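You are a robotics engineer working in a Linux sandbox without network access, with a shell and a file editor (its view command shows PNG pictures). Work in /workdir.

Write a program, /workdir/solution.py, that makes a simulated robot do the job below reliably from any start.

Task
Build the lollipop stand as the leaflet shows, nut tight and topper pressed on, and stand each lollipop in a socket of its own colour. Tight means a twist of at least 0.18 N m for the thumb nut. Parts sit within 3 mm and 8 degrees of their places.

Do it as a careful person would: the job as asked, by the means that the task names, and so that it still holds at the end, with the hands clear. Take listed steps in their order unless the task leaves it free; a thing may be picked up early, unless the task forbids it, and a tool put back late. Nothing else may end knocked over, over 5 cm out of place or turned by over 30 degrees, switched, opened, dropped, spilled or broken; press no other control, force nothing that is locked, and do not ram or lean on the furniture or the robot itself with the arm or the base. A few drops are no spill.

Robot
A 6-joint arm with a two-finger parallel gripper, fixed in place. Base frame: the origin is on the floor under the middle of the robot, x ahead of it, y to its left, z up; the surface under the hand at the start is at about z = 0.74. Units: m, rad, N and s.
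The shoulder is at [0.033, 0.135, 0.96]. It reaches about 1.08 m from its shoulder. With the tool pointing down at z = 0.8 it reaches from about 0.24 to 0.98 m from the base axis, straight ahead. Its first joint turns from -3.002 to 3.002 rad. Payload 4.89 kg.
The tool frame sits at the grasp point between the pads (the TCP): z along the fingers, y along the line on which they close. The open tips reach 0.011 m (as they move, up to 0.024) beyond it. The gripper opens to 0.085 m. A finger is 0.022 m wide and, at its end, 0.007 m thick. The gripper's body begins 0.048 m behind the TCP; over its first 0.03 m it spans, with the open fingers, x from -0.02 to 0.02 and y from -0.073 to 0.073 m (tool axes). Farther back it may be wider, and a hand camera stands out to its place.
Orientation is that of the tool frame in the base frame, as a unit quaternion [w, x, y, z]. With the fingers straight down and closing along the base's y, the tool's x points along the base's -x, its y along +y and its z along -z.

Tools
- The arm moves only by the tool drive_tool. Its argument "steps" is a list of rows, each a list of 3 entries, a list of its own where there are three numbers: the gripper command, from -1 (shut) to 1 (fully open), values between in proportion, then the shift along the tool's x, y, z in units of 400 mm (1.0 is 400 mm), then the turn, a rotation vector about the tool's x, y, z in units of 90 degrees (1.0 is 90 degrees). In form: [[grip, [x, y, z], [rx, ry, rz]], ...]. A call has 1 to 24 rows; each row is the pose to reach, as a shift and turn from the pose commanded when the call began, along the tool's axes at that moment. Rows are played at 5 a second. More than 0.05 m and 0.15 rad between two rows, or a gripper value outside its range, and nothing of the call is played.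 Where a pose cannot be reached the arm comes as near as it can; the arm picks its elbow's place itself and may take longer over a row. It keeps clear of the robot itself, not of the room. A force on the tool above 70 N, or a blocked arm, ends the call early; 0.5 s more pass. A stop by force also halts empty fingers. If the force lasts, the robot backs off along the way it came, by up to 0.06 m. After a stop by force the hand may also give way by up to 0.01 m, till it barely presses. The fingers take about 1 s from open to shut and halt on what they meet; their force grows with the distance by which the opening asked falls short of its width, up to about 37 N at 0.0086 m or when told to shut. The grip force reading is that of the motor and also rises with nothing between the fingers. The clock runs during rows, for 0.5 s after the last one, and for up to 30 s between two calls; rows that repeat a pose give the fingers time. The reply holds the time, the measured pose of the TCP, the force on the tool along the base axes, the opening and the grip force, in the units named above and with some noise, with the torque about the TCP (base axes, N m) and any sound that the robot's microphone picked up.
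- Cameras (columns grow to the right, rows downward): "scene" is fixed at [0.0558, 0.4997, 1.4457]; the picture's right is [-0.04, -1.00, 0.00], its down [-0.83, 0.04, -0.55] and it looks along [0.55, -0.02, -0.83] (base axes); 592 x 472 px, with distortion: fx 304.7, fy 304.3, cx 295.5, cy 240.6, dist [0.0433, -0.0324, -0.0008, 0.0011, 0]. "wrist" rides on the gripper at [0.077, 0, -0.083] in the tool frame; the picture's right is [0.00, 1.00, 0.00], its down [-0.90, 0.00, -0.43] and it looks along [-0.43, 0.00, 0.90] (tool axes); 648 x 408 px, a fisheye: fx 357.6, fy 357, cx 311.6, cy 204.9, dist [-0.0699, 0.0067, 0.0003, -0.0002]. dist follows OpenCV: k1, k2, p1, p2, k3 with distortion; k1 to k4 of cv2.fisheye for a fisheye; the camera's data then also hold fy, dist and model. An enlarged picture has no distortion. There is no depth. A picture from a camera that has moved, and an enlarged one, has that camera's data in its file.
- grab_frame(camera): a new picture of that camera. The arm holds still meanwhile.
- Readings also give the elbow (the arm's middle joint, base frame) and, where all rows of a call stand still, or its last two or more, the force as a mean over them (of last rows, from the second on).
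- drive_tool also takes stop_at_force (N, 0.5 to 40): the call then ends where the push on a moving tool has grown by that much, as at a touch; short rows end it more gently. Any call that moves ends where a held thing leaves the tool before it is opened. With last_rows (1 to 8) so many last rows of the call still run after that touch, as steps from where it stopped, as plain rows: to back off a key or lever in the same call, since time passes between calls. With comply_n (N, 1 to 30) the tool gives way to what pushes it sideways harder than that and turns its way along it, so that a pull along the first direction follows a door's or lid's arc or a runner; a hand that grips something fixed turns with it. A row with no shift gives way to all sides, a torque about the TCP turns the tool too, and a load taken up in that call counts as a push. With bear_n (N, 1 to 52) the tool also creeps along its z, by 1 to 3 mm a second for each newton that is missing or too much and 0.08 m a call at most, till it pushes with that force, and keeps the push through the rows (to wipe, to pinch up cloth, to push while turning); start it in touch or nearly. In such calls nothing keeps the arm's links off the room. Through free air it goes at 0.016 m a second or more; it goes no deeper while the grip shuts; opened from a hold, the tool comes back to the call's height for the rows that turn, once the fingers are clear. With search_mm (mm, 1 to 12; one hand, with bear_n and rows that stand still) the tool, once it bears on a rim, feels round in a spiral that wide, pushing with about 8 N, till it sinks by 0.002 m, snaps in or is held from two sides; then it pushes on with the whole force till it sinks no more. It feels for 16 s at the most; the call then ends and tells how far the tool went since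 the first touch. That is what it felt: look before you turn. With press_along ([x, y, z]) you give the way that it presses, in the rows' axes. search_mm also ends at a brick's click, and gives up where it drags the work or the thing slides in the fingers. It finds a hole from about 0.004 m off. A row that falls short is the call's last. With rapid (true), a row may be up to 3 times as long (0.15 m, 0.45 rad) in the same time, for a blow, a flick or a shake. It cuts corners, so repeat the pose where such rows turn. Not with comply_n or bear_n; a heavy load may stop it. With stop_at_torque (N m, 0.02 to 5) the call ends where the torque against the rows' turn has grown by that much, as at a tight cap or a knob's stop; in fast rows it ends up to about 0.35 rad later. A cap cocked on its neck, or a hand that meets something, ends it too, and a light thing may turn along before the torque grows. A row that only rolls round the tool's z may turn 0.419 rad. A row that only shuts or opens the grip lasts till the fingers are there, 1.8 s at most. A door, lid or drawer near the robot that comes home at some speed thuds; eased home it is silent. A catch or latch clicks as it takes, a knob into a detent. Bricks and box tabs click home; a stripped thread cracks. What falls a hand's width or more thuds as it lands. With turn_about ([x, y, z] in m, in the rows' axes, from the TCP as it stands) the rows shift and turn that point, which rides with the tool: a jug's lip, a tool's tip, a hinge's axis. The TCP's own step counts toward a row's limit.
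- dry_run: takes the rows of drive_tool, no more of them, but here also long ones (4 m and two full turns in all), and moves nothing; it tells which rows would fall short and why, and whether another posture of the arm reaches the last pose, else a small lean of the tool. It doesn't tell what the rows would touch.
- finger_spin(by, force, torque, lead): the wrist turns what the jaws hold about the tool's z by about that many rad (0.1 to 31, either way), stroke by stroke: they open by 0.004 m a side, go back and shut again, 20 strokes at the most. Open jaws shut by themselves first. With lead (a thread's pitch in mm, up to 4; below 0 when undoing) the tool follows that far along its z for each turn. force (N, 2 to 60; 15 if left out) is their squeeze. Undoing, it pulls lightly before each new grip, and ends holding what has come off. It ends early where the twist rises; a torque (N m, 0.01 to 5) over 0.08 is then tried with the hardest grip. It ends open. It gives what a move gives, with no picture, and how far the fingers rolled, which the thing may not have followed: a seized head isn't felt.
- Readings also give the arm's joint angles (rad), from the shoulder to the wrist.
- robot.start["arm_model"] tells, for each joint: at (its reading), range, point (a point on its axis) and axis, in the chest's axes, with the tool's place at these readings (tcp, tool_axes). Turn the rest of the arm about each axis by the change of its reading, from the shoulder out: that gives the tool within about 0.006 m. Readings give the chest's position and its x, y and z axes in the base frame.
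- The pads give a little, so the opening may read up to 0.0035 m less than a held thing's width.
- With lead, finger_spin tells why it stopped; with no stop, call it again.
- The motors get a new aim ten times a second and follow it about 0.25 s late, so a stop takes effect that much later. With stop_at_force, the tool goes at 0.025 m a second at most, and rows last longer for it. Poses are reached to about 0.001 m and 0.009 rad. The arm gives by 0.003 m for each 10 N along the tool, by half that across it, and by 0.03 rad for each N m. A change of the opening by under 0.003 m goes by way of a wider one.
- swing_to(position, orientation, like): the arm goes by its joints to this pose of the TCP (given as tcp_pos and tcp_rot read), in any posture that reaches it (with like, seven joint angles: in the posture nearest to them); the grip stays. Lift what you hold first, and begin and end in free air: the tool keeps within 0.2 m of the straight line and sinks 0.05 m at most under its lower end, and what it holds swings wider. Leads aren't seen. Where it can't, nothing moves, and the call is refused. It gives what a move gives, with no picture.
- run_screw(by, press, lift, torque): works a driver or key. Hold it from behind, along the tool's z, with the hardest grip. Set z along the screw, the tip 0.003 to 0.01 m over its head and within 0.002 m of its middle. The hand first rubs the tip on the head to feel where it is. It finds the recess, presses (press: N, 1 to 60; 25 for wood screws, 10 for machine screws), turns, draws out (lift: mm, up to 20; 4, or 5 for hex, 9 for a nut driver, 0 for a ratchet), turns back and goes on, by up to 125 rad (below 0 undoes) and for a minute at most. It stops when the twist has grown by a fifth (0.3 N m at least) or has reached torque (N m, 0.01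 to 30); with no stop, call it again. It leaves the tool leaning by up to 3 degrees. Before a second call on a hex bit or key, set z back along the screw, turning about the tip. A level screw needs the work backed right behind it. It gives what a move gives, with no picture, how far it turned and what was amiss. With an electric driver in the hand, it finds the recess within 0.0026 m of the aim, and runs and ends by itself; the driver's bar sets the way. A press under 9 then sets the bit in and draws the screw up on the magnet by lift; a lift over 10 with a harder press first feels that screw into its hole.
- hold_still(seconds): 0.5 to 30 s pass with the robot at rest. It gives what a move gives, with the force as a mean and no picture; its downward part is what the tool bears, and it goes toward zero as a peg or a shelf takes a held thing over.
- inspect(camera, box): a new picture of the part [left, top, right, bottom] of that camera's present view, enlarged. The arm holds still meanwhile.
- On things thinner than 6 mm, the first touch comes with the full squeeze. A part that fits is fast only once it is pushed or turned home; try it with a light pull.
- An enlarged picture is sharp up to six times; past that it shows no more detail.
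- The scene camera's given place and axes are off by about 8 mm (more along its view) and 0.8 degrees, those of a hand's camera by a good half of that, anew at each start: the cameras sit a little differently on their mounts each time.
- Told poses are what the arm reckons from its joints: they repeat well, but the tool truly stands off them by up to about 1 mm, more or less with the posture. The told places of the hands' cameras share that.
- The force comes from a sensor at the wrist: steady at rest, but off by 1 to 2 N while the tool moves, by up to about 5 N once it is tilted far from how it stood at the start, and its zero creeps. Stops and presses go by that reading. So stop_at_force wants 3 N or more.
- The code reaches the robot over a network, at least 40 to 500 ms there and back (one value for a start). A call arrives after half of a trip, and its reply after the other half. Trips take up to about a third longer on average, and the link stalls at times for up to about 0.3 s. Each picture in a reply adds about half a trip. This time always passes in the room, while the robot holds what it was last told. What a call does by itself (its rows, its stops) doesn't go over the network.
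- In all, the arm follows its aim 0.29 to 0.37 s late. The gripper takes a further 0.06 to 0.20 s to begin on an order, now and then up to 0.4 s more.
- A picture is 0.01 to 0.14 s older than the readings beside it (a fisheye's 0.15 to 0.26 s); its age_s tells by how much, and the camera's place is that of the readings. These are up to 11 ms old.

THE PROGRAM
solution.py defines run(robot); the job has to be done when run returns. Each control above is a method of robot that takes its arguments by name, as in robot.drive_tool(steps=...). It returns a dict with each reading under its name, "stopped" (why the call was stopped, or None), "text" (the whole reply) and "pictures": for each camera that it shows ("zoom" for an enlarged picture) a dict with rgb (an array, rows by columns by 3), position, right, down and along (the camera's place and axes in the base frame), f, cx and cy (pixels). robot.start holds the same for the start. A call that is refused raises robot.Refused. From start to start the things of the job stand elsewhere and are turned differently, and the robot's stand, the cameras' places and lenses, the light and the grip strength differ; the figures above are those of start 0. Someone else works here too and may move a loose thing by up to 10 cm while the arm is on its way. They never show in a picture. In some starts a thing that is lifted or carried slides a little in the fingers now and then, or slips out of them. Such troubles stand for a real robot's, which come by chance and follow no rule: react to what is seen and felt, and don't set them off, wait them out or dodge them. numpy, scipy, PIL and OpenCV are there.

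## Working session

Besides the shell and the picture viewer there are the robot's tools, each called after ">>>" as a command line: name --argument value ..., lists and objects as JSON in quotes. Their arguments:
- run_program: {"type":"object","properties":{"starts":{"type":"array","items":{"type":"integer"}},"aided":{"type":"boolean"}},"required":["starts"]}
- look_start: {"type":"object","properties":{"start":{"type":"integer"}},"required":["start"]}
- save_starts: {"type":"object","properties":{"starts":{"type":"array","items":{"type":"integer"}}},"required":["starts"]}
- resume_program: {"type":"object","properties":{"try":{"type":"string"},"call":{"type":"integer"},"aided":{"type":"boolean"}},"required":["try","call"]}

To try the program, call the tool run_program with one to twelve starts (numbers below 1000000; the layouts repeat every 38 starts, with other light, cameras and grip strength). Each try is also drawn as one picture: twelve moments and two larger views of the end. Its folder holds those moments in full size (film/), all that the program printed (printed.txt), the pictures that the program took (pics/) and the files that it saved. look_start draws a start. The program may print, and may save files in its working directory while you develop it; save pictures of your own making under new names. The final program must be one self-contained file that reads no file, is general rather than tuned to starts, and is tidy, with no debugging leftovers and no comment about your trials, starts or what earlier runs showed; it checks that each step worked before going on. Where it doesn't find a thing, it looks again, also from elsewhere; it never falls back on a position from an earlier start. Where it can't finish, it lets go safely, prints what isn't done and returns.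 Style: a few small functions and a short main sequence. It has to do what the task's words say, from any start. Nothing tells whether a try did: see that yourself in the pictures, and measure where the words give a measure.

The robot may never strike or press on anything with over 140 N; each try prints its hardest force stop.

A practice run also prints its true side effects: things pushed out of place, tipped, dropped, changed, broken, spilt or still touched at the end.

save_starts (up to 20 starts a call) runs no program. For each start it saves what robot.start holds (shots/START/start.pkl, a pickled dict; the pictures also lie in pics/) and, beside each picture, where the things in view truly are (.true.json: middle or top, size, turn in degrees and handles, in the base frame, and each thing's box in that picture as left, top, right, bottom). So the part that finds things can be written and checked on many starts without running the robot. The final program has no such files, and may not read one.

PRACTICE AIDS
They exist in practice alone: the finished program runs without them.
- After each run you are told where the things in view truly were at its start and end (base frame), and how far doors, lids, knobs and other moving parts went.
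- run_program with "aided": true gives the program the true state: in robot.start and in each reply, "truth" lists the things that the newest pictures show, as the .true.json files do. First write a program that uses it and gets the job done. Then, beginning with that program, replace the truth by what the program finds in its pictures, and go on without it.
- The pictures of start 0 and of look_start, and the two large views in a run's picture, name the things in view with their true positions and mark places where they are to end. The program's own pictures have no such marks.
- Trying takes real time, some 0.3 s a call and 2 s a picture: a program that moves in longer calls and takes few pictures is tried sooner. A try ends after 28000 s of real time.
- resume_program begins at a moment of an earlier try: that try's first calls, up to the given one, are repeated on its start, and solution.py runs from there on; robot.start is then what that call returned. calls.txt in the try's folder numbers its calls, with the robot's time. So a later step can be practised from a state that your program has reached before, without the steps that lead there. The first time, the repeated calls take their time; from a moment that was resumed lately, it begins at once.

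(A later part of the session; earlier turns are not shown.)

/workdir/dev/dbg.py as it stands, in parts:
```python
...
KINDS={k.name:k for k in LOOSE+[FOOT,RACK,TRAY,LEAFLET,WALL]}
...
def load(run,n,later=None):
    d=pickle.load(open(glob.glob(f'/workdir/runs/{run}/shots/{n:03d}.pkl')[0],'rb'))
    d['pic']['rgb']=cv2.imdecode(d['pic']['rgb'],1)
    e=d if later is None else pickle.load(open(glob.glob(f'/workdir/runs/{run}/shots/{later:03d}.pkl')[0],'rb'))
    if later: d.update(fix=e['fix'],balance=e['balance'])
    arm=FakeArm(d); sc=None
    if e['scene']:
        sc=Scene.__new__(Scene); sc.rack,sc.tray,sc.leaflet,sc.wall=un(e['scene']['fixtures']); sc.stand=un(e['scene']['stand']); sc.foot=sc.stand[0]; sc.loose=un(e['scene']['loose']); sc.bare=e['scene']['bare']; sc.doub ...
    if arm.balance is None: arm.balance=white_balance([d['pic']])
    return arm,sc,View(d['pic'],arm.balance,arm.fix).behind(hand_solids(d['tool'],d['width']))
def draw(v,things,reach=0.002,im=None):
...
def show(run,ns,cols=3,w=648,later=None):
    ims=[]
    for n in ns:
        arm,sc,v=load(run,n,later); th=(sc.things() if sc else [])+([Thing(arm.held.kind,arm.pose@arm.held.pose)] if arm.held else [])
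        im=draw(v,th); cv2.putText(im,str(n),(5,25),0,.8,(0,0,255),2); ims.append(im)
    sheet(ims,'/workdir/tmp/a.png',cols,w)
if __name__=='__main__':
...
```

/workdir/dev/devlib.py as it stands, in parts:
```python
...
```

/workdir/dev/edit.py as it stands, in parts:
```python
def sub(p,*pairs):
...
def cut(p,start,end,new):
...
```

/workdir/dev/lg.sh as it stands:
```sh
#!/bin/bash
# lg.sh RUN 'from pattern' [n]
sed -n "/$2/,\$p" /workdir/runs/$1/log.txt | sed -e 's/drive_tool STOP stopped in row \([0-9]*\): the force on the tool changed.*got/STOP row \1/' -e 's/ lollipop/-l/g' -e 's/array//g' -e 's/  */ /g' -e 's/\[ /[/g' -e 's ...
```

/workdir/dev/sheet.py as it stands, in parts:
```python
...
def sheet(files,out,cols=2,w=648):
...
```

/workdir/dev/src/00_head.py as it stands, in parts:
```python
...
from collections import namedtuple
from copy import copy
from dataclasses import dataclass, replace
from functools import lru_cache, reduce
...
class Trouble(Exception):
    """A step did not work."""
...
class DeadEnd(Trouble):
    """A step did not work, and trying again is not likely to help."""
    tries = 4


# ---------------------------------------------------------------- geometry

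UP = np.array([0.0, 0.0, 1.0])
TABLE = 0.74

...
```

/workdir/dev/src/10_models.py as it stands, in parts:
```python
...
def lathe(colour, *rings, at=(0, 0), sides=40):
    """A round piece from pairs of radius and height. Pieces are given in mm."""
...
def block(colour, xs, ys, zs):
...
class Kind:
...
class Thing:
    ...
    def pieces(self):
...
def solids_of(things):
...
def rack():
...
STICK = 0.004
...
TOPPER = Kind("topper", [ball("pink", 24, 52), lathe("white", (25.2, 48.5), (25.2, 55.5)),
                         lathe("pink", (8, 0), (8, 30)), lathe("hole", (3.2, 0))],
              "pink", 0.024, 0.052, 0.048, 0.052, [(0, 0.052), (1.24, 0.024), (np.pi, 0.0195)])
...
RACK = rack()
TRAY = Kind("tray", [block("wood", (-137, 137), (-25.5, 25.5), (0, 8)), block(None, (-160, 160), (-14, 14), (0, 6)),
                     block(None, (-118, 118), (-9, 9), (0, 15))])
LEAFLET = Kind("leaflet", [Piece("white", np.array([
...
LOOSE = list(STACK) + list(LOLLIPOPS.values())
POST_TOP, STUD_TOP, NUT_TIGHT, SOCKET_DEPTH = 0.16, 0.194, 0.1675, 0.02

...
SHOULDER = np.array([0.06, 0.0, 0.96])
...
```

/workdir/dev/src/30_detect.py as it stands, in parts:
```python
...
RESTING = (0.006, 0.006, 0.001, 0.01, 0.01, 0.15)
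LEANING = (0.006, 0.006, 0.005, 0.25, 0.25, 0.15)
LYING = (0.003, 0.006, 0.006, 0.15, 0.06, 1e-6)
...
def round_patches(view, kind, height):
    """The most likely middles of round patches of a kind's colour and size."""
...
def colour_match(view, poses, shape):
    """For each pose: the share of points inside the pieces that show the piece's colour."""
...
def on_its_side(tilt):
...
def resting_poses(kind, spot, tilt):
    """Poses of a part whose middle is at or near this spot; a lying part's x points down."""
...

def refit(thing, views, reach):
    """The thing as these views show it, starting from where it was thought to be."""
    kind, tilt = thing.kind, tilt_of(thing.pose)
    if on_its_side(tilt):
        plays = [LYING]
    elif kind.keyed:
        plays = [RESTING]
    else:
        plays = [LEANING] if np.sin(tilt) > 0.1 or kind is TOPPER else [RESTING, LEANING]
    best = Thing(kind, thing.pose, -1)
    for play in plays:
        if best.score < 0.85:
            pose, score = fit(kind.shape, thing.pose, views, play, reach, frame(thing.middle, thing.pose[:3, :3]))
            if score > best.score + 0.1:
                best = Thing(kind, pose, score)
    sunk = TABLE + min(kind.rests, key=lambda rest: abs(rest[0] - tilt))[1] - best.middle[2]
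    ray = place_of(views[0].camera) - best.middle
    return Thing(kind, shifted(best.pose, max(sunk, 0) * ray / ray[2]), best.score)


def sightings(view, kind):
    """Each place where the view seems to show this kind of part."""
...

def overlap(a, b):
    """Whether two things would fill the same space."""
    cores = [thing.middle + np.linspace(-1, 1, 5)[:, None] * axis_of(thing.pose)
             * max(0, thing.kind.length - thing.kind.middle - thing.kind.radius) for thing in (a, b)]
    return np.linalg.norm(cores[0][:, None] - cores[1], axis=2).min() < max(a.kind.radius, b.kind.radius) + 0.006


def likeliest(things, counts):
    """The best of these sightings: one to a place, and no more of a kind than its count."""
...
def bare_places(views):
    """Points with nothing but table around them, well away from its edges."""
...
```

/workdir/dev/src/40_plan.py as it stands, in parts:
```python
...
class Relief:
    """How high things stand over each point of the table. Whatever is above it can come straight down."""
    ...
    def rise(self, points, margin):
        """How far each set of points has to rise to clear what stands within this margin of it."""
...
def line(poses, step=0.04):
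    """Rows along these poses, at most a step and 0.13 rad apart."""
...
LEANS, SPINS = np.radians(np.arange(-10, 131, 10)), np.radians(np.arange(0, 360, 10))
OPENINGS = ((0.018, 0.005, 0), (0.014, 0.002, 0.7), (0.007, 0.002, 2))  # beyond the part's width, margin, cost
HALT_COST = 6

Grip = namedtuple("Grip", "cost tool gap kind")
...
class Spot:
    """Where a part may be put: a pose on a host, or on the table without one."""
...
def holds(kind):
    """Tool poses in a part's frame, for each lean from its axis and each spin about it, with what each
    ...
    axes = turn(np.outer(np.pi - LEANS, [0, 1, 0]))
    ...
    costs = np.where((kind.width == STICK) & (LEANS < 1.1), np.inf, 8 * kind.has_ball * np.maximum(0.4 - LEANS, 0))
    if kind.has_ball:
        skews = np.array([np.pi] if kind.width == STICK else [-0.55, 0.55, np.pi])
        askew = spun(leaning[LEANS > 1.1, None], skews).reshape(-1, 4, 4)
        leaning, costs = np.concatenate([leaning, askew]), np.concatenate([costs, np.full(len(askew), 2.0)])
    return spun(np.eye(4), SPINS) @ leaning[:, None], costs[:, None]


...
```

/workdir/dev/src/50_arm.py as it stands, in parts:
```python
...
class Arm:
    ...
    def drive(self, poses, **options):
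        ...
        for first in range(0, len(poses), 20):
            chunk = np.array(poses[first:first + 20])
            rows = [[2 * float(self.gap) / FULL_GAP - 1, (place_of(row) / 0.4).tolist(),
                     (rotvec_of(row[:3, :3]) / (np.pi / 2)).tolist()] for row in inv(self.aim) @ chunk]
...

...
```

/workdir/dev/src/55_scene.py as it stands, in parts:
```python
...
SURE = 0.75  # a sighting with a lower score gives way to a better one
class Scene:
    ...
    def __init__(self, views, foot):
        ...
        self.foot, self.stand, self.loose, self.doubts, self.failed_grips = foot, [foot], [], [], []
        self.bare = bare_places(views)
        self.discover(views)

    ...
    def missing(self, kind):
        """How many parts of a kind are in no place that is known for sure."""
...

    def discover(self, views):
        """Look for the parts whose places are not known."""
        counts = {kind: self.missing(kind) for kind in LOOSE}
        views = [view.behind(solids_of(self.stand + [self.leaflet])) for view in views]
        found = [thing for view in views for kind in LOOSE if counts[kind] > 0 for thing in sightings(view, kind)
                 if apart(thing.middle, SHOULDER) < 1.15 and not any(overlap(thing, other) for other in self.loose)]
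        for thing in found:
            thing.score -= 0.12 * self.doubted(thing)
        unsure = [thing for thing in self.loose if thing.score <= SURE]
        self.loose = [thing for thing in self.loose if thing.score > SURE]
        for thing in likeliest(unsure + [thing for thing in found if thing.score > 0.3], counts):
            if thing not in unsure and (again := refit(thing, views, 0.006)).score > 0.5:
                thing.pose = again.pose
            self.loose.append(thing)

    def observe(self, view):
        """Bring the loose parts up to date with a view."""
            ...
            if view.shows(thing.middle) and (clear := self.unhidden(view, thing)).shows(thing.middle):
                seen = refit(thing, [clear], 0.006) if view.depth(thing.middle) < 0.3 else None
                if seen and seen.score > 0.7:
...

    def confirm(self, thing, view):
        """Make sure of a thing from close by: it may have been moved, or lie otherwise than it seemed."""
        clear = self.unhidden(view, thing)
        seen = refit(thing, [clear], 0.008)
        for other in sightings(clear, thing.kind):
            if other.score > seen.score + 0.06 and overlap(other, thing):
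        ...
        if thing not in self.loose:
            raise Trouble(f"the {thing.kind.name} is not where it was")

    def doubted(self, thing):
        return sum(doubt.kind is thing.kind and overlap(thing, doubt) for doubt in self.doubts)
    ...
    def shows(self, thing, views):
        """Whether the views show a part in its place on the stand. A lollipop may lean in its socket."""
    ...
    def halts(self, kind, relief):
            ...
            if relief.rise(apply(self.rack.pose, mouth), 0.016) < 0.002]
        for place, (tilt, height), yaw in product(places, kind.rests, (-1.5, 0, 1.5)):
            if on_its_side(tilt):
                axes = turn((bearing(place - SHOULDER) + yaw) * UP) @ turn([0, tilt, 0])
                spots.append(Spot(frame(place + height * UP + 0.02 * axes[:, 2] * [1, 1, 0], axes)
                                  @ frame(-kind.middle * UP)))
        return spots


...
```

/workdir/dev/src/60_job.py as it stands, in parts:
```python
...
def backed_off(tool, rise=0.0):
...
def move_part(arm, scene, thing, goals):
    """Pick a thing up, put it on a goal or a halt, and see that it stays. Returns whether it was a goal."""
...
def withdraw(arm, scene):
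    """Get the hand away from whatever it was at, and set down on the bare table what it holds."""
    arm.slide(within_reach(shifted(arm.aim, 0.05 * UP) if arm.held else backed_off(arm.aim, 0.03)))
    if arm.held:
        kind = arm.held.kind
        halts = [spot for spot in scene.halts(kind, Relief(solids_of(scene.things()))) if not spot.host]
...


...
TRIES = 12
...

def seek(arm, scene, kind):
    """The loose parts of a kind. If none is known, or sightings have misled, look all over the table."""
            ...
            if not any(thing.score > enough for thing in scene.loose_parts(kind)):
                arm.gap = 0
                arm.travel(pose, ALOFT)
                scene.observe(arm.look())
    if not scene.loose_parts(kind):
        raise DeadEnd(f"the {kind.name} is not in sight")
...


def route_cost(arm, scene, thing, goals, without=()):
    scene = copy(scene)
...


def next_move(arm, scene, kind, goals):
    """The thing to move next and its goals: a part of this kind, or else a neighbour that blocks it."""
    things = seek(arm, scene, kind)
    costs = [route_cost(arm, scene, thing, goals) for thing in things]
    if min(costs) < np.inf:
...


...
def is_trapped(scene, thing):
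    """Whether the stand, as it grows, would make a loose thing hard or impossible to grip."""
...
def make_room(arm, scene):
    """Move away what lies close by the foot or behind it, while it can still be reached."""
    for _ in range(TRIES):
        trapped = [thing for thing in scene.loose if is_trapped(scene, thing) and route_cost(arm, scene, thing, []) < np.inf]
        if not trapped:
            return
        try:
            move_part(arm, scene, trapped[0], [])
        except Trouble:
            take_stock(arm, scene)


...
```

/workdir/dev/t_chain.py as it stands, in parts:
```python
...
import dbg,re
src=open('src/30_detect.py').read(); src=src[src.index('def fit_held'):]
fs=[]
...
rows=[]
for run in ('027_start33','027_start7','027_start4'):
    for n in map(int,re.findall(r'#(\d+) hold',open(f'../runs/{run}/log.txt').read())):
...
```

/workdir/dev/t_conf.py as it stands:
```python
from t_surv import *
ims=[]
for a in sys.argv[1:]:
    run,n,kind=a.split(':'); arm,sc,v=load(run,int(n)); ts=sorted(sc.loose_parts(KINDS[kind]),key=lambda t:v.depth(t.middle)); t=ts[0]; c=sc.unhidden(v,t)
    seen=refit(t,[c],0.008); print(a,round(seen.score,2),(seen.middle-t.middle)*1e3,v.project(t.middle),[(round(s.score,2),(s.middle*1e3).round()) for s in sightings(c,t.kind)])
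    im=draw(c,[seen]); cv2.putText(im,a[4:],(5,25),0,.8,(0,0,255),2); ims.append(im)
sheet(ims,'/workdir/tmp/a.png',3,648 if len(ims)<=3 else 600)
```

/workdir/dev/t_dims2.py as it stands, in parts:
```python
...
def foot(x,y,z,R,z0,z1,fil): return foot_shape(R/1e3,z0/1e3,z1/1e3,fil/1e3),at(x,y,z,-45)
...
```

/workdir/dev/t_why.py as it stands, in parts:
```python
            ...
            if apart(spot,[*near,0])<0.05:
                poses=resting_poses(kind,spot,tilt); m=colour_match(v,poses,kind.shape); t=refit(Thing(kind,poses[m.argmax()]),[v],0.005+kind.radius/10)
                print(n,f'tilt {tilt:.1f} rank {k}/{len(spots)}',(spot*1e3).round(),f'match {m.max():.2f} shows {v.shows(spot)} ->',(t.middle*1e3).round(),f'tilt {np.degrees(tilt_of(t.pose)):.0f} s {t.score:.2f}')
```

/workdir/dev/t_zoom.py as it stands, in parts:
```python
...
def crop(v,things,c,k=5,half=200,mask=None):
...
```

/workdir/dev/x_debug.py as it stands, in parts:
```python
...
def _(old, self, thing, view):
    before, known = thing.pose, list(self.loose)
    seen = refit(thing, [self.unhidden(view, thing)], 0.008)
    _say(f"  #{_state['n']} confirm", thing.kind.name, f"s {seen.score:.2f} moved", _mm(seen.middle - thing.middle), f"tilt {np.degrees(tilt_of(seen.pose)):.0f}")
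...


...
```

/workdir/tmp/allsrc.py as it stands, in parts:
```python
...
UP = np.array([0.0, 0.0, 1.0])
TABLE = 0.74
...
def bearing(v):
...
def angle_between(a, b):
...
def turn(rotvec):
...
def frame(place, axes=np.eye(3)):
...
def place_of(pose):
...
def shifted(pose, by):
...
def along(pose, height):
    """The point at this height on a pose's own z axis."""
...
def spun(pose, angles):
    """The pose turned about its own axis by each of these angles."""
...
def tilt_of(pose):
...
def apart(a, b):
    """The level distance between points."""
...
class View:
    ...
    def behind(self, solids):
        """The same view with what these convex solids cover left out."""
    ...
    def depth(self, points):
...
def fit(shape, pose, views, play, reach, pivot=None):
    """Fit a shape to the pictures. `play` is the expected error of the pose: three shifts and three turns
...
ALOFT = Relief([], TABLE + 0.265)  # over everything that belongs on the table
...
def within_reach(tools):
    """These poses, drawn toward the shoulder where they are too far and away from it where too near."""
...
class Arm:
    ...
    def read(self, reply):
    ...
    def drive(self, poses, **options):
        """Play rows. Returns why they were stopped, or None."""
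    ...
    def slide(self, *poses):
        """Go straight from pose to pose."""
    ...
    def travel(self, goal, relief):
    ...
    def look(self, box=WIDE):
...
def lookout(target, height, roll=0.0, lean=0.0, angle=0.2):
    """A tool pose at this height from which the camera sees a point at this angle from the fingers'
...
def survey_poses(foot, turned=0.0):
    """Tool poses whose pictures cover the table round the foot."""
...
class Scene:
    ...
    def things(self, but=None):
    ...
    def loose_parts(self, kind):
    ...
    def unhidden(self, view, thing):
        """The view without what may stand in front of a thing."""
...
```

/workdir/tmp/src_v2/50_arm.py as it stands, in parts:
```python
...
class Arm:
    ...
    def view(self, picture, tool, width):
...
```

```bash
cd /workdir/dev; python3 t_nogrip.py 027_start18 74 topper; python3 t_nogrip.py 027_start16 60 "thumb nut"; n=$(grep -B3 -m1 'no way to grip the red' ../runs/027_start4/log.txt | grep -o '#[0-9]*' | tail -1 | tr -d '#'); echo $n; python3 t_nogrip.py 027_start4 $n "red lollipop"; python3 - <<EOF
from dbg import *
import re
ims=[]
for run,n in (('027_start16',int(re.findall(r'#(\d+) confirm thumb',open('../runs/027_start16/log.txt').read())[-2])),('027_start18',74),('027_start4',$n)):
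    arm,sc,v=load(run,n); im=draw(v,sc.things()); cv2.putText(im,f'{run} {n}',(5,25),0,.8,(0,0,255),2); ims.append(im)
sheet(ims,'/workdir/tmp/a.png',3,648)
EOF
```

```text
[119.9 755.7 760.2] tilt 180.0 r 0.758 axis vs radial -11.0
all 1.6383150218916813 none 1.6123011620439878 per hold [inf inf inf inf inf inf inf inf inf inf inf inf inf inf 1.6 inf inf inf inf inf inf inf inf inf inf inf inf inf inf inf inf inf inf inf inf inf]
route inf 0.048 [0.0, 7.0, 7.0, 7.0, 7.8, 7.7, 7.8, 7.8, 7.7, 7.8, 7.8, 7.7, 7.8]
[130.  693.8 756. ] tilt 1.0 r 0.697 axis vs radial -209.0
all inf none 0.006282107281608494 per hold [0.1 0.  0.1 0.3 0.6 1.  inf inf inf inf inf inf inf inf inf]
  blocked by tray inf
route inf 0.0295 [0.0]
84
[ 669.5 -815.1  753.9] tilt 82.0 r 1.018 axis vs radial -114.0
all inf none inf per hold [inf inf inf inf inf inf inf inf inf inf inf inf inf inf inf inf inf inf inf inf inf inf inf inf inf inf inf inf inf inf inf inf inf inf inf inf]
route inf 0.027 [0.0]
```

View /workdir/tmp/a.png

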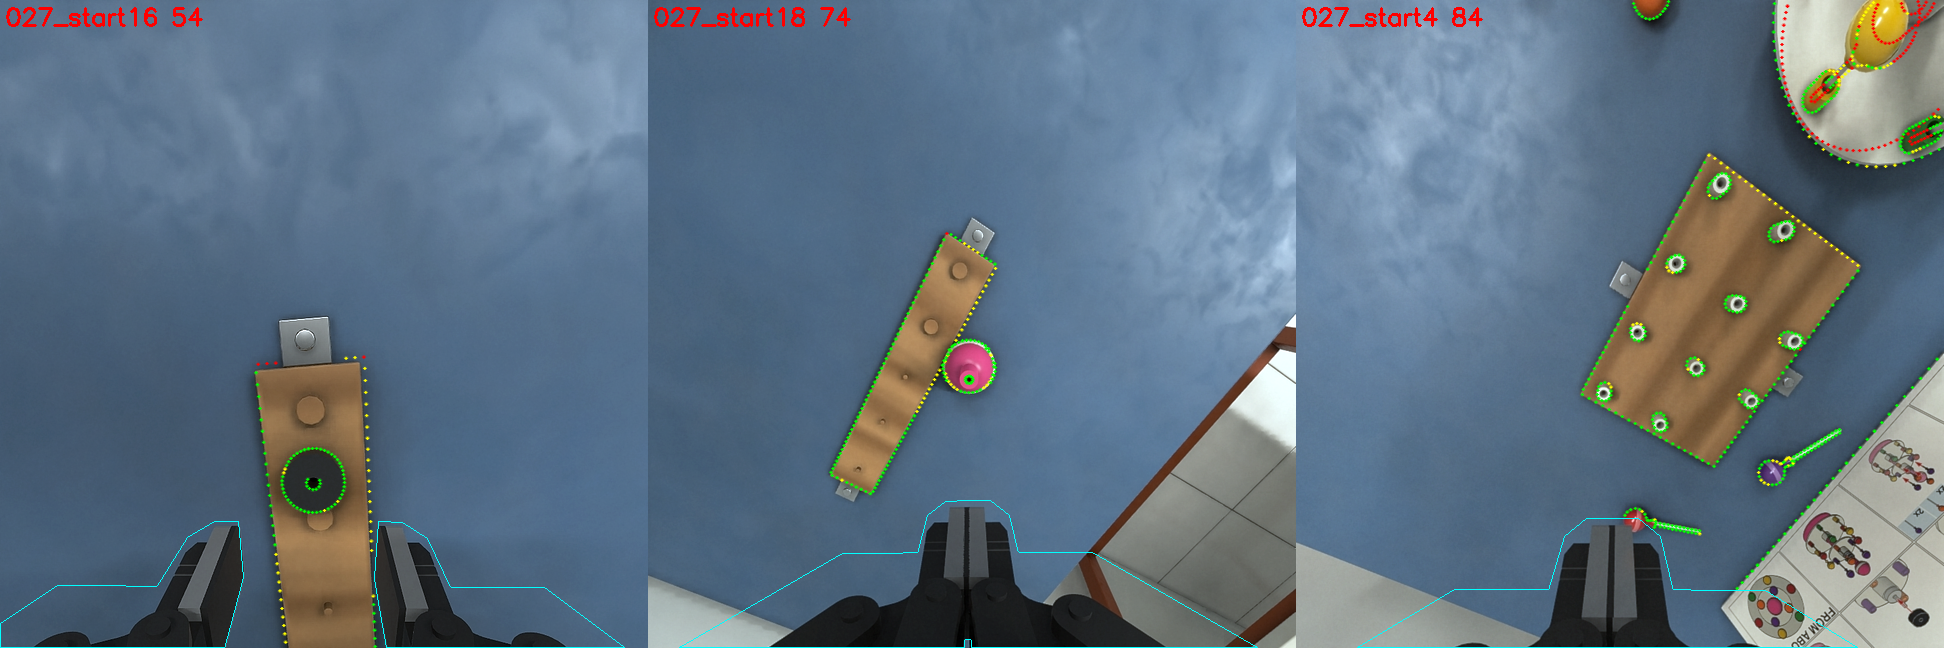

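```bash
cd /workdir/dev; python3 - <<'EOF'
import json,glob,numpy as np,collections
std={'large tier':755,'small tier':755,'short sleeve':751,'long sleeve':770,'collar':744,'thumb nut':747,'topper':778,'lollipop':748,'stand foot':837}
for s in range(38):
    fs=glob.glob(f'/workdir/shots/{s}/pics/*.true.json'); T={}
    for f in fs:
        d=json.load(open(f)); d=d['things'] if isinstance(d,dict) else d
        for t in d: T[(t['name'],tuple(np.round(t['centre'],3)))]=t
    odd=[f"{n}:{c[2]*1e3-std.get(n,0):+.0f}" for (n,c) in T if n in std and abs(c[2]*1e3-std[n])>1.5 and n!='lollipop']
    lol=[round(c[2]*1e3-748) for (n,c) in T if n=='lollipop' and abs(c[2]*1e3-748)>1.5]
    far=[f"{n[:5]}:{np.hypot(c[0]-.06,c[1]):.2f}" for (n,c) in T if n in std and np.hypot(c[0]-.06,c[1])>0.93]
    print(s,len(T),odd,lol,far)
print(list(T.values())[0])
EOF
```

```text
0 16 [] [4, 4, 4] ['short:0.99']
1 16 [] [8, 6] ['small:0.99']
2 16 ['long sleeve:-17'] [4, 8, 8, 4] []
3 16 ['long sleeve:-17'] [8] ['long :0.99']
4 16 [] [4, 8, 8] ['lolli:1.03', 'lolli:0.98']
5 16 [] [4, 4, 4, 5] []
6 16 [] [8, 8] []
7 16 [] [4, 8, 8, 5] ['colla:0.98']
8 16 [] [8, 5, 2] []
9 16 ['short sleeve:+4'] [5, 4, 4] []
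10 16 [] [4, 4, 6, 7] ['long :0.95', 'colla:1.03']
11 16 [] [4, 7] []
12 16 [] [8, 5, 4] ['small:0.98']
13 16 [] [4, 2, 6, 8] []
14 16 [] [8, 4, 4, 2] []
15 16 [] [8, 8] ['small:0.97', 'lolli:0.98', 'lolli:0.96']
16 16 [] [4, 6, 7] []
17 16 [] [4, 4, 4] []
18 16 [] [4, 8, 6, 8, 5] []
19 16 [] [8, 5, 13] []
20 16 [] [4, 4, 8] ['colla:0.94']
21 16 [] [5, 8] ['small:0.93', 'short:0.97', 'long :0.97']
22 16 [] [5, 5] []
23 16 [] [4, 8, 7] []
24 16 [] [8] []
25 16 [] [4, 4, 8] []
26 16 [] [8, 8, 4] []
27 16 [] [4, 8] ['short:0.98']
28 16 [] [8, 4, 4, 5] []
29 16 ['collar:+5'] [5, 4] ['lolli:0.96', 'lolli:0.99']
30 16 [] [5, 5, 8] []
31 16 ['short sleeve:+7'] [8] ['lolli:0.93']
32 16 [] [4, 8, 8, 4] []
33 16 [] [8, 4, 5] ['thumb:1.01']
34 16 [] [5, 4] []
35 16 ['short sleeve:+4', 'long sleeve:-17'] [8, 8, 8] ['small:0.94']
36 16 [] [8, 4] ['long :0.97']
37 16 [] [8, 8, 8] []
{'name': 'stand foot', 'centre': [0.613, 0.439, 0.837], 'size': [0.14, 0.14, 0.194], 'yaw': 64.0, 'tilt': 0, 'foot_top_z': [0.74, 0.934], 'box': [237, 210, 274, 266]}
```

```bash
cd /workdir/dev; grep -h "confirm.*lollipop.*tilt [0-9]$" ../runs/027_*/log.txt | awk '{for(i=1;i<=NF;i++) if($i=="s") printf "%s:%s ", substr($(i-2),1,3), $(i+1)}'; echo; grep  "confirm orange.*tilt [0-9]$" ../runs/027_start{3,4}/log.txt | cut -c1-120
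```

```text
gre:0.79 gre:0.74 ora:0.75 ora:0.67 ora:0.77 ora:0.59 
../runs/027_start3/log.txt:[ 524 1213.3]   #137 confirm orange lollipop s 0.75 moved [ 1.5  0.5 -0.1] tilt 0
../runs/027_start3/log.txt:[ 526 1216.8]   #138 confirm orange lollipop s 0.67 moved [0.6 0.3 0.1] tilt 0
../runs/027_start4/log.txt:[ 420  939.7]   #110 confirm orange lollipop s 0.77 moved [2.1 1.8 0.9] tilt 4
../runs/027_start4/log.txt:[ 422  942.8]   #111 confirm orange lollipop s 0.59 moved [ 0.6  0.1 -0.2] tilt 4
```

```bash
cd /workdir/dev; python3 t_conf.py "027_start3:137:orange lollipop" "027_start3:138:orange lollipop" "027_start4:111:orange lollipop"; python3 - <<'EOF'
from t_zoom import *
ims=[]
for mask in (None,'orange'):
  for run,n in (('027_start3',137),('027_start3',138),('027_start4',110),('027_start4',111)):
    arm,sc,v=load(run,n,n+(n in(137,110))); t=min(sc.loose_parts(KINDS['orange lollipop']),key=lambda t:v.depth(t.middle)); c=sc.unhidden(v,t); s=refit(t,[c],.008)
    ims.append(crop(c,[s],along(s.pose,.06),2.2,mask=mask))
sheet(ims,'../tmp/a.png',4,400)
EOF
```

```text
Traceback (most recent call last):
  File "/workdir/dev/t_conf.py", line 4, in <module>
    run,n,kind=a.split(':'); arm,sc,v=load(run,int(n)); ts=sorted(sc.loose_parts(KINDS[kind]),key=lambda t:v.depth(t.middle)); t=ts[0]; c=sc.unhidden(v,t)
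                                                                                                                                 ~~^^^
IndexError: list index out of range
```

View /workdir/tmp/a.png

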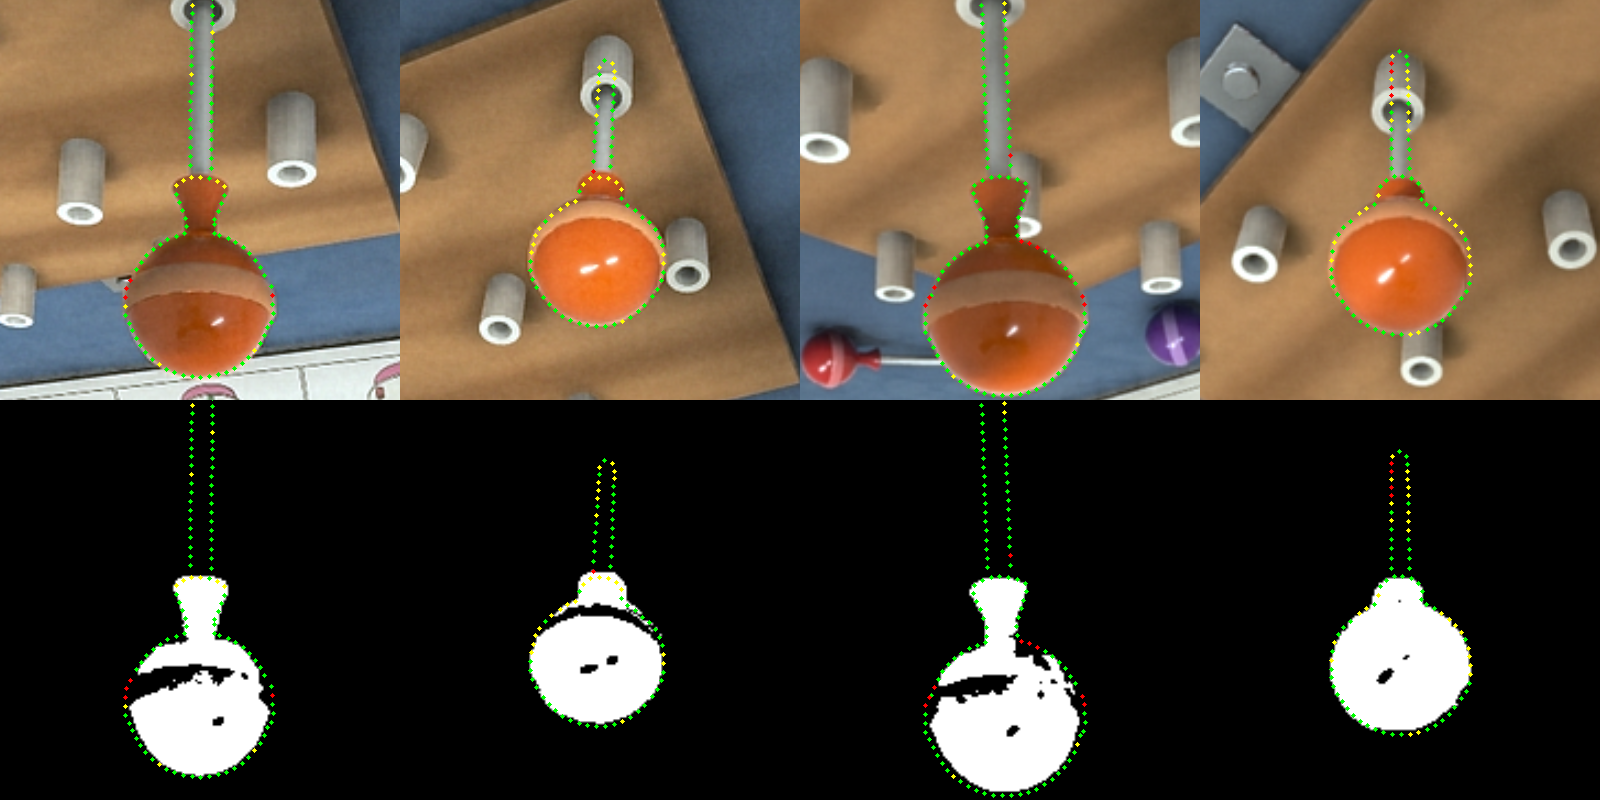

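```bash
cd /workdir; dev/lg.sh 027_start10 'left small tier' 60 | cut -c1-150
```

```text
[111 283] #36 left small tier at goal
[113 288] #37 confirm collar s 0.00 moved [-0. 0. 0.] tilt 0
[113 288] !! TROUBLE the collar is not where it was
[124 312] #42 find_stand [0.83, 0.96, 0.85] [(([-1.9, 0.5, 0.1]), -0.0), (([-0.7, 0.5, -0.1]), -0.1), (([-1.3, 0.2, 0.2]), 0.6)]
[124 312] #42 observe: gone [] new [('collar', ([330., 883., 754.]), np.float64(0.59))]
[124 312] #42 observe: gone [('collar', ([330., 883., 754.]))] new [('collar', ([568., 312., 744.]), np.float64(0.64))]
[124 312] #42 shows collar False [0.24]
[128 324] #44 observe: gone [('collar', ([568., 312., 744.]))] new [('collar', ([525., 927., 744.]), np.float64(0.84))]
[130 328] #45 confirm collar s 0.00 moved [0. 0. 0.] tilt 0
[130 328] !! TROUBLE the collar is not where it was
[141 352] #50 find_stand [0.86, 0.96, 0.85] [(([0.1, -0.1, -0. ]), -0.1), (([0. , -0.1, -0. ]), -0.0), (([-0. , -0.1, -0.1]), -0.0)]
[141 352] #50 observe: gone [] new [('collar', ([332., 883., 754.]), np.float64(0.56))]
[141 352] #50 observe: gone [('collar', ([332., 883., 754.]))] new [('collar', ([568., 312., 744.]), np.float64(0.72))]
[141 352] #50 shows collar False [0.25]
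[155 383] #57 observe: gone [('collar', ([568., 312., 744.]))] new [('collar', ([654., 231., 744.]), np.float64(0.77))]
[157 387] #58 confirm collar s 0.08 moved [-1.6 -0.9 -0. ] tilt 0
[157 387] !! TROUBLE the collar is not where it was
[169 414] #63 find_stand [0.85, 0.95, 0.8] [(([-0.1, 0.1, 0.1]), 0.0), (([-0.1, 0.1, 0.1]), 0.1), (([-0.2, 0.1, 0.4]), 0.1)]
[169 414] #63 observe: gone [] new [('collar', ([331., 883., 754.]), np.float64(0.52))]
[169 414] #63 observe: gone [('collar', ([331., 883., 754.]))] new [('collar', ([122., 685., 744.]), np.float64(0.63))]
[169 414] #63 shows collar False [0.23]
[173 425] #65 observe: gone [('collar', ([122., 685., 744.]))] new [('collar', ([525., 927., 744.]), np.float64(0.72))]
[185 451] #71 confirm collar s 0.00 moved [0. 0. 0.] tilt 0
[185 451] !! TROUBLE the collar is not where it was
[196 475] #76 find_stand [0.85, 0.95, 0.84] [(([0.1, 0. , 0.1]), -0.1), (([0.1, 0. , 0. ]), -0.1), (([0.1, -0. , -0.1]), -0.0)]
[196 475] #76 observe: gone [] new [('collar', ([329., 884., 754.]), np.float64(0.56))]
[196 475] #76 observe: gone [('collar', ([329., 884., 754.]))] new [('collar', ([567., 312., 744.]), np.float64(0.68))]
[196 475] #76 shows collar False [0.24]
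[212 511] #84 confirm collar s 0.24 moved [-2. 1.1 -0. ] tilt 0
[212 511] #84 observe: gone [] new [('collar', ([744., 229., 744.]), np.float64(0.57))]
[212 511] !! TROUBLE the collar is not where it was
[224 537] #89 find_stand [0.84, 0.95, 0.85] [(([0.1, -0. , 0. ]), -0.0), (([0.1, 0. , 0. ]), 0.0), (([0.1, 0. , 0.2]), -0.0)]
[224 537] #89 shows collar False [0.28]
[226 544] #90 observe: gone [('collar', ([744., 229., 744.]))] new [('collar', ([599., 235., 754.]), np.float64(0.58))]
[228 548] #91 observe: gone [('collar', ([599., 235., 754.]))] new [('collar', ([525., 927., 744.]), np.float64(0.6))]
[232 556] #93 observe: gone [('collar', ([525., 927., 744.]))] new [('collar', ([322., 894., 755.]), np.float64(0.72))]
[240 574] #97 confirm collar s 0.42 moved [0.3 -2.1 -0.2] tilt 90
[240 574] #97 observe: gone [] new [('collar', ([526., 925., 744.]), np.float64(0.64))]
[240 574] !! TROUBLE the collar is not where it was
[251 598] #102 find_stand [0.85, 0.95, 0.82] [(([-0.1, -0.1, 0. ]), -0.1), (([-0.1, -0.1, -0. ]), -0.0), (([-0.2, 0. , -0.3]), -0.1)]
[251 598] #102 shows collar False [0.25]
[267 635] #110 confirm collar s 0.00 moved [0. 0. 0.] tilt 0
[267 635] !! TROUBLE the collar is not where it was
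[278 659] #115 find_stand [0.85, 0.95, 0.8] [(([0.1, 0. , -0. ]), -0.0), (([0.1, 0. , -0. ]), 0.0), (([0.2, -0. , 0.1]), 0.1)]
[278 659] #115 observe: gone [] new [('collar', ([564., 312., 744.]), np.float64(0.43))]
[278 659] #115 observe: gone [('collar', ([564., 312., 744.]))] new [('collar', ([750., 223., 744.]), np.float64(0.56))]
[278 659] #115 shows collar False [0.25]
[290 687] #121 observe: gone [('collar', ([750., 223., 744.]))] new [('collar', ([593., 242., 754.]), np.float64(0.72))]
[294 696] #123 confirm collar s 0.12 moved [-1.5 -2.7 -0. ] tilt 89
[294 696] !! TROUBLE the collar is not where it was
[306 722] #128 find_stand [0.85, 0.96, 0.85] [(([-0.1, -0. , -0. ]), -0.1), (([-0.1, -0. , -0.2]), -0.0), (([-0.1, -0.1, 0.1]), -0.0)]
[306 722] #128 observe: gone [] new [('collar', ([332., 895., 744.]), np.float64(0.4))]
[306 722] #128 observe: gone [('collar', ([332., 895., 744.]))] new [('collar', ([122., 685., 744.]), np.float64(0.59))]
[306 722] #128 observe: gone [('collar', ([122., 685., 744.]))] new [('collar', ([750., 222., 744.]), np.float64(0.6))]
[306 722] #128 shows collar False [0.24]
[322 758] #136 confirm collar s 0.12 moved [-1.3 2.1 -0. ] tilt 0
[322 758] #136 observe: gone [] new [('collar', ([604., 234., 754.]), np.float64(0.63))]
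[322 758] !! TROUBLE the collar is not where it was
[334 784] #141 find_stand [0.85, 0.93, 0.76] [(([0.1, 0. , 0.1]), -0.0), (([-0.1, 0.1, 0.2]), 0.0), (([-0.1, 0.2, -0.2]), -0.0)]
[334 784] #141 shows collar False [0.22]
```

```bash
cd /workdir/dev; cp -r src ../tmp/src_v3; python3 - <<'EOF'
from edit import *
# models
sub('10_models.py',
('''TRAY = Kind("tray", [block("wood", (-137, 137), (-25.5, 25.5), (0, 8)), block(None, (-160, 160), (-14, 14), (0, 6)),
                     block(None, (-118, 118), (-9, 9), (0, 15))])''',
'''TRAY = Kind("tray", [block("wood", (-137, 137), (-25.5, 25.5), (0, 8)), block(None, (-160, 160), (-14, 14), (0, 6))]
            + [lathe(None, (7.5, 8), (7.5, 15), at=(x, 0)) for x in range(-110, 111, 55)])
SOCKET = lathe(None, (6.3, 0), (6.3, 21))  # in the frame of a lollipop that stands in it'''),
('''POST_TOP, STUD_TOP, NUT_TIGHT, SOCKET_DEPTH = 0.16, 0.194, 0.1675, 0.02''','''POST_TOP, STUD_TOP, NUT_TIGHT, SOCKET_DEPTH = 0.16, 0.194, 0.1675, 0.02'''))
# detection
cut('30_detect.py','def refit','def overlap','''def refit(thing, views, reach, floor):
    """The thing as these views show it, starting from where it was thought to be. If it seems sunk
    into the floor, it lies higher up along the line of sight."""
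    kind, tilt, shape = thing.kind, tilt_of(thing.pose), thing.kind.shape
    if on_its_side(tilt):
        plays = [LYING]
    elif kind.keyed:
        plays = [RESTING]
    else:
        plays = [LEANING] if np.sin(tilt) > 0.1 or kind is TOPPER else [RESTING, LEANING]
        shape = shape + [SOCKET] * kind.is_lollipop
    best = Thing(kind, thing.pose, -1)
    for play in plays:
        if best.score < 0.85:
            pose, score = fit(shape, thing.pose, views, play, reach, frame(thing.middle, thing.pose[:3, :3]))
            if score > best.score + 0.1:
                best = Thing(kind, pose, score)
    sunk = floor.rise(best.middle[None], 0) + min(kind.rests, key=lambda rest: abs(rest[0] - tilt))[1]
    ray = place_of(views[0].camera) - best.middle
    return Thing(kind, shifted(best.pose, max(sunk, 0) * ray / ray[2]), best.score)


def guesses_in(view, kind, rack):
    """Rough poses for each place where the view seems to show this kind of part."""
    for tilt, height in kind.rests:
        for spot in round_patches(view, kind, TABLE + height):
            poses = resting_poses(kind, spot, tilt)
            match = colour_match(view, poses, kind.shape)
            if match.max() > 0.3 and view.shows(spot):
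                yield poses[match.argmax()]
    for _, mouth in RACK.sockets * kind.is_lollipop:
        pose = rack.pose @ frame(mouth - SOCKET_DEPTH * UP)
        if colour_match(view, pose, kind.shape[:2]) > 0.6:
            yield pose


''')
sub('55_scene.py',
('''        self.bare = bare_places(views)
''','''        self.bare, self.floor = bare_places(views), Relief([self.rack.pieces[0].points, self.tray.pieces[0].points])
'''),
('''    def discover(self, views):
        """Look for the parts whose places are not known."""
        counts = {kind: self.missing(kind) for kind in LOOSE}
        views = [view.behind(solids_of(self.stand + [self.leaflet])) for view in views]
        found = [thing for view in views for kind in LOOSE if counts[kind] > 0 for thing in sightings(view, kind)
                 if apart(thing.middle, SHOULDER) < 1.15 and not any(overlap(thing, other) for other in self.loose)]
        for thing in found:
            thing.score -= 0.12 * self.doubted(thing)
        unsure = [thing for thing in self.loose if thing.score <= SURE]
        self.loose = [thing for thing in self.loose if thing.score > SURE]
        for thing in likeliest(unsure + [thing for thing in found if thing.score > 0.3], counts):
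            if thing not in unsure and (again := refit(thing, views, 0.006)).score > 0.5:
''','''    def sightings(self, view, kind):
        """The parts of a kind that a view seems to show, within reach and not at too low an angle."""
        for pose in guesses_in(view, kind, self.rack):
            middle = along(pose, kind.middle)
            if 0.25 < apart(middle, SHOULDER) < 1.15 and angle_between(place_of(view.camera) - middle, UP) < 1.15:
                thing = refit(Thing(kind, pose), [view], 0.005 + kind.radius / 10, self.floor)
                if thing.score > 0.5:
                    yield thing

    def discover(self, views):
        """Look for the parts whose places are not known for sure."""
        counts = {kind: self.missing(kind) for kind in LOOSE}
        unsure = [thing for thing in self.loose if thing.score <= SURE]
        self.loose = [thing for thing in self.loose if thing.score > SURE]
        views = [view.behind(solids_of(self.stand + self.loose + [self.leaflet])) for view in views]
        found = [thing for view in views for kind in LOOSE if counts[kind] > 0 for thing in self.sightings(view, kind)
                 if not any(overlap(thing, other) for other in self.loose)]
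        for thing in found:
            thing.score -= 0.12 * self.doubted(thing)
        for thing in likeliest(unsure + [thing for thing in found if thing.score > 0.3], counts):
            if thing not in unsure and (again := refit(thing, views, 0.006, self.floor)).score > 0.5:
'''),
('refit(thing, [clear], 0.006) if','refit(thing, [clear], 0.006, self.floor) if'),
('seen = refit(thing, [clear], 0.008)','seen = refit(thing, [clear], 0.008, self.floor)'),
('for other in sightings(clear, thing.kind):','for other in self.sightings(clear, thing.kind):'),
('''        for place, (tilt, height), yaw in product(places, kind.rests, (-1.5, 0, 1.5)):
            if on_its_side(tilt):
                axes = turn((bearing(place - SHOULDER) + yaw) * UP) @ turn([0, tilt, 0])
                spots.append(Spot(frame(place + height * UP + 0.02 * axes[:, 2] * [1, 1, 0], axes)
                                  @ frame(-kind.middle * UP)))
''','''        lying = [rest for rest in kind.rests if on_its_side(rest[0])] + [(np.pi / 2, 0.0255)] * (kind is TOPPER)
        for place, (tilt, height), yaw in product(places, lying, (-1.5, 0, 1.5)):
            axes = turn((bearing(place - SHOULDER) + yaw) * UP) @ turn([0, tilt, 0])
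            middle = place + height * UP + 0.02 * axes[:, 2] * [1, 1, 0]
            spots.append(Spot(frame(middle, axes) @ frame(-kind.middle * UP)))
'''))
# holds
cut('40_plan.py','    if kind.has_ball:\n        skews','    return spun(np.eye(4), SPINS)','''    ways = [(leaning, costs)]
    for skew, least, most, cost in SKEWS[:1 if kind.width == STICK else None] * kind.has_ball:
        chosen = leaning[(least < LEANS) & (LEANS < most)]
        ways.append((spun(chosen, skew), np.full(len(chosen), cost)))
    leaning, costs = map(np.concatenate, zip(*ways))
''')
sub('40_plan.py',('''HALT_COST = 6
''','''SKEWS = [(np.pi, 1.1, 3, 2)] + [(side * skew, 0.8, most, cost) for side in (-1, 1)  # turn, range of leans, cost
                                for skew, most, cost in ((0.55, 3, 2), (0.8, 1.3, 5))]
HALT_COST = 6
'''))
# arm
sub('50_arm.py',('''            chunk = np.array(poses[first:first + 20])
''','''            chunk = np.array(line([self.aim, poses[first]])[:-1][:4] + list(poses[first:first + 20]))
'''))
EOF
grep -n "refit(\|sightings(" *.py | grep -v "^src" | cut -c1-60
```

```text
t_conf.py:5:    seen=refit(t,[c],0.008); print(a,round(seen.
t_conv.py:10:            t=refit(refit(t,[v],0.008),[v],0.00
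t_conv.py:21:            s=dbg.refit(Thing(t.kind,p),[v],0.0
t_det.py:23:    t=time.time(); allc=[th for v in hid for k i
t_hold.py:15:                s=refit(t,[sc.unhidden(v,t)],0.
t_sight.py:5:    print(n,[((1000*t.middle).round().astype(in
t_why.py:9:                poses=resting_poses(kind,spot,til
t_zoom.py:14:        arm,sc,v=load('026_start13',n); ims.app
x_debug.py:82:    seen = refit(thing, [self.unhidden(view, t
```

```bash
cd /workdir/dev; python3 - <<'EOF'
from edit import *
cut('60_job.py','def seek','def route_cost','''def look_closer(arm, scene, thing):
    arm.gap = 0
    arm.travel(lookout(thing.middle, 1.06, lean=np.interp(apart(thing.middle, SHOULDER), [0.7, 1.1], [0, 0.5])), ALOFT)
    scene.confirm(thing, arm.look())


def seek(arm, scene, kind, spare):
    """Look about until all but `spare` parts of a kind are known for sure: closer at what may be one,
    else all over the table."""
    poses = [pose for turned in (0.1, -0.5, 0.5) for pose in survey_poses(place_of(scene.foot.pose), turned)]
    while poses and scene.missing(kind) > spare:
        unsure = [thing for thing in scene.loose_parts(kind) if thing.score <= SURE and scene.doubted(thing) < 2]
        if unsure:
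            with suppress(NotThere):
                look_closer(arm, scene, unsure[0])
        else:
            arm.gap = 0
            arm.travel(poses.pop(0), ALOFT)
            scene.observe(arm.look())


''')
sub('60_job.py',
('''    things = seek(arm, scene, kind)
    costs =''','''    seek(arm, scene, kind, kind.count - sum(thing.kind is kind for thing in scene.stand) - 1)
    if not (things := scene.loose_parts(kind)):
        raise DeadEnd(f"the {kind.name} is not in sight")
    costs ='''),
('''    arm.gap = 0
    arm.travel(lookout(things[0].middle, 1.06), ALOFT)
    scene.confirm(things[0], arm.look())
    raise DeadEnd''','''    look_closer(arm, scene, things[0])
    raise DeadEnd'''),
('''    for _ in range(TRIES):
        trapped = [thing for thing in scene.loose if is_trapped(scene, thing) and route_cost(arm, scene, thing, []) < np.inf]
        if not trapped:
            return
        try:
            move_part(arm, scene, trapped[0], [])
''','''    kinds = list(LOOSE)
    for _ in range(TRIES):
        try:
            while kinds:
                seek(arm, scene, kinds.pop(), 0)
            trapped = [thing for thing in scene.loose
                       if is_trapped(scene, thing) and route_cost(arm, scene, thing, []) < np.inf]
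            if not trapped:
                return
            move_part(arm, scene, trapped[0], [])
'''),
('''    """Move away what lies close by the foot or behind it, while it can still be reached."""''',
 '''    """Make sure where all parts are, and move away what lies by the foot or behind it while it can be reached."""'''),
('''    arm.slide(within_reach(shifted(arm.aim, 0.05 * UP) if arm.held else backed_off(arm.aim, 0.03)))
    if arm.held:
''','''    arm.drive(line([arm.aim, within_reach(shifted(arm.aim, 0.05 * UP) if arm.held else backed_off(arm.aim, 0.03))]))
    if arm.lost_hold:
        arm.held = None
    if arm.held:
'''))
sub('00_head.py',('''    tries = 4

''','''    tries = 4


class NotThere(Trouble):
    """A close look did not show a part where it was thought to be."""

'''),('from copy import copy\n','from contextlib import suppress\nfrom copy import copy\n'))
sub('55_scene.py',('''            raise Trouble(f"the {thing.kind.name} is not where it was")

    def doubted''','''            raise NotThere(f"the {thing.kind.name} is not where it was")

    def doubted'''))
sub('x_debug.py',('seen = refit(thing, [self.unhidden(view, thing)], 0.008)','seen = refit(thing, [self.unhidden(view, thing)], 0.008, self.floor)'))
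sub('../dbg.py',("sc.doubts=[];","sc.doubts=[]; sc.floor=Relief([sc.rack.pieces[0].points, sc.tray.pieces[0].points]);"))
sub('../t_conf.py',('refit(t,[c],0.008)','refit(t,[c],0.008,sc.floor)'),('in sightings(c','in sc.sightings(c'))
sub('../t_why.py',('0.005+kind.radius/10)','0.005+kind.radius/10,sc.floor)'))
EOF
python3 t_nogrip.py 027_start18 74 topper | cut -c1-250; python3 t_nogrip.py 027_start16 60 "thumb nut"; python3 t_nogrip.py 027_start4 84 "red lollipop"| cut -c1-450;  python3 t_conf.py  "027_start3:138:orange lollipop" "027_start4:111:orange lollipop" "027_start16:54:thumb nut"
```

```text
[119.9 755.7 760.2] tilt 180.0 r 0.758 axis vs radial -11.0
all 1.6383150218916813 none 1.6123011620439878 per hold [inf inf inf inf inf inf inf inf inf inf inf inf inf inf 1.6 inf inf inf inf inf inf inf inf inf inf inf inf inf inf inf inf inf inf inf inf inf inf inf inf inf inf inf inf inf inf inf]
route 13.17480873775367 0.048 [0.0, 7.0, 7.0, 7.0, 7.8, 7.7, 7.8, 8.8, 8.7, 8.8, 7.8, 7.7, 7.8, 8.8, 8.7, 8.8, 7.8, 7.7, 7.8, 8.8, 8.7, 8.8]
[130.  693.8 756. ] tilt 1.0 r 0.697 axis vs radial -209.0
all 0.32013981855250845 none 0.006282107281608494 per hold [0.1 0.  0.1 0.3 0.6 1.  inf inf inf inf inf inf inf inf inf]
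route 1.1236360774685108 0.0295 [0.0]
[ 669.5 -815.1  753.9] tilt 82.0 r 1.018 axis vs radial -114.0
all 5.453545259835402 none 5.453545259835402 per hold [ inf  inf  inf  inf  inf  inf  inf  inf  inf  inf  inf  inf  inf  inf  inf  inf  inf  inf  inf  inf  inf  inf  inf  inf  inf  inf  inf  inf  inf  inf  inf  inf  inf  inf  5.5  7.7  inf  inf  inf
  inf  inf  inf  inf  7.8  8.4 10. ]
route 20.402452777782432 0.027 [0.0, 7.9, 7.8, 7.8, 7.8, 7.8, 7.8, 7.8, 7.8, 7.9, 7.8, 10.4, 12.6, 10.4, 10.4, 16.4, 10.4, 10.4, 10.3, 10.4]
027_start3:138:orange lollipop 0.7 [0.6 0.3 0.1] [308.1 426.2] [(0.76, array([662., 356., 830.]))]
027_start4:111:orange lollipop 0.6 [ 0.6  0.  -0.2] [323.4 440.8] []
027_start16:54:thumb nut 1.0 [0.1 0.2 0.9] [313.1 479.6] [(1.0, array([130., 694., 757.])), (0.88, array([131., 694., 753.]))]
```

```bash
cd /workdir/dev; python3 - <<'EOF'
from dbg import *
import re
for run in ('027_start3','027_start4','027_start12','027_start33','027_start7'):
  for n,kind in re.findall(r'#(\d+) confirm (\w+ lollipop).*tilt \d$',open(f'../runs/{run}/log.txt').read(),re.M):
    arm,sc,v=load(run,int(n)); k=KINDS[kind]
    poses=[sc.rack.pose@frame(m-SOCKET_DEPTH*UP) for _,m in RACK.sockets]; m=[colour_match(v,p,k.shape[:2]) for p in poses]; p=poses[np.argmax(m)]
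    out=[]
    for shape in (k.shape,k.shape[:4],k.shape[:4]+[lathe('grey',(2,24),(2,58))]):
        for play in (RESTING,LEANING):
            q,s=fit(shape,p,[v],play,0.0063,frame(along(p,k.middle),p[:3,:3])); out.append(f'{s:.2f} dz {(along(q,k.middle)-along(p,k.middle))[2]*1e3:.1f} t{np.degrees(tilt_of(q)):.0f} |')
    print(run,n,kind[:3],np.sort(m)[-2:].round(2).tolist(),*out)
EOF
```

```text
027_start3 94 gre [0.019999999552965164, 0.9300000071525574] 0.76 dz -0.1 t0 | 0.85 dz -0.9 t5 | 0.89 dz -0.2 t0 | 0.97 dz -0.9 t3 | 0.92 dz -0.1 t0 | 0.92 dz -1.0 t10 |
027_start3 95 gre [0.0, 0.9200000166893005] 0.71 dz 0.0 t0 | 0.74 dz 0.9 t3 | 0.75 dz 0.0 t0 | 0.86 dz 1.2 t3 | 0.74 dz 0.0 t0 | 0.88 dz 1.1 t3 |
027_start3 137 ora [0.019999999552965164, 0.7300000190734863] 0.79 dz -0.1 t0 | 0.81 dz -0.5 t5 | 0.83 dz -0.3 t0 | 0.90 dz -0.4 t4 | 0.89 dz -0.2 t0 | 0.89 dz -0.5 t10 |
027_start3 138 ora [0.0, 0.8700000047683716] 0.65 dz 0.2 t0 | 0.80 dz 2.2 t4 | 0.74 dz 0.2 t0 | 0.84 dz 2.2 t2 | 0.73 dz 0.2 t0 | 0.76 dz 1.7 t3 |
027_start4 110 ora [0.0, 0.75] 0.58 dz 0.2 t1 | 0.75 dz 0.9 t4 | 0.66 dz 0.6 t0 | 0.86 dz 1.0 t4 | 0.51 dz 0.1 t1 | 0.81 dz 0.7 t7 |
027_start4 111 ora [0.0, 0.8999999761581421] 0.44 dz 0.1 t0 | 0.60 dz -0.7 t4 | 0.54 dz 0.0 t0 | 0.65 dz -1.0 t4 | 0.43 dz 0.0 t0 | 0.62 dz -0.8 t5 |
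```

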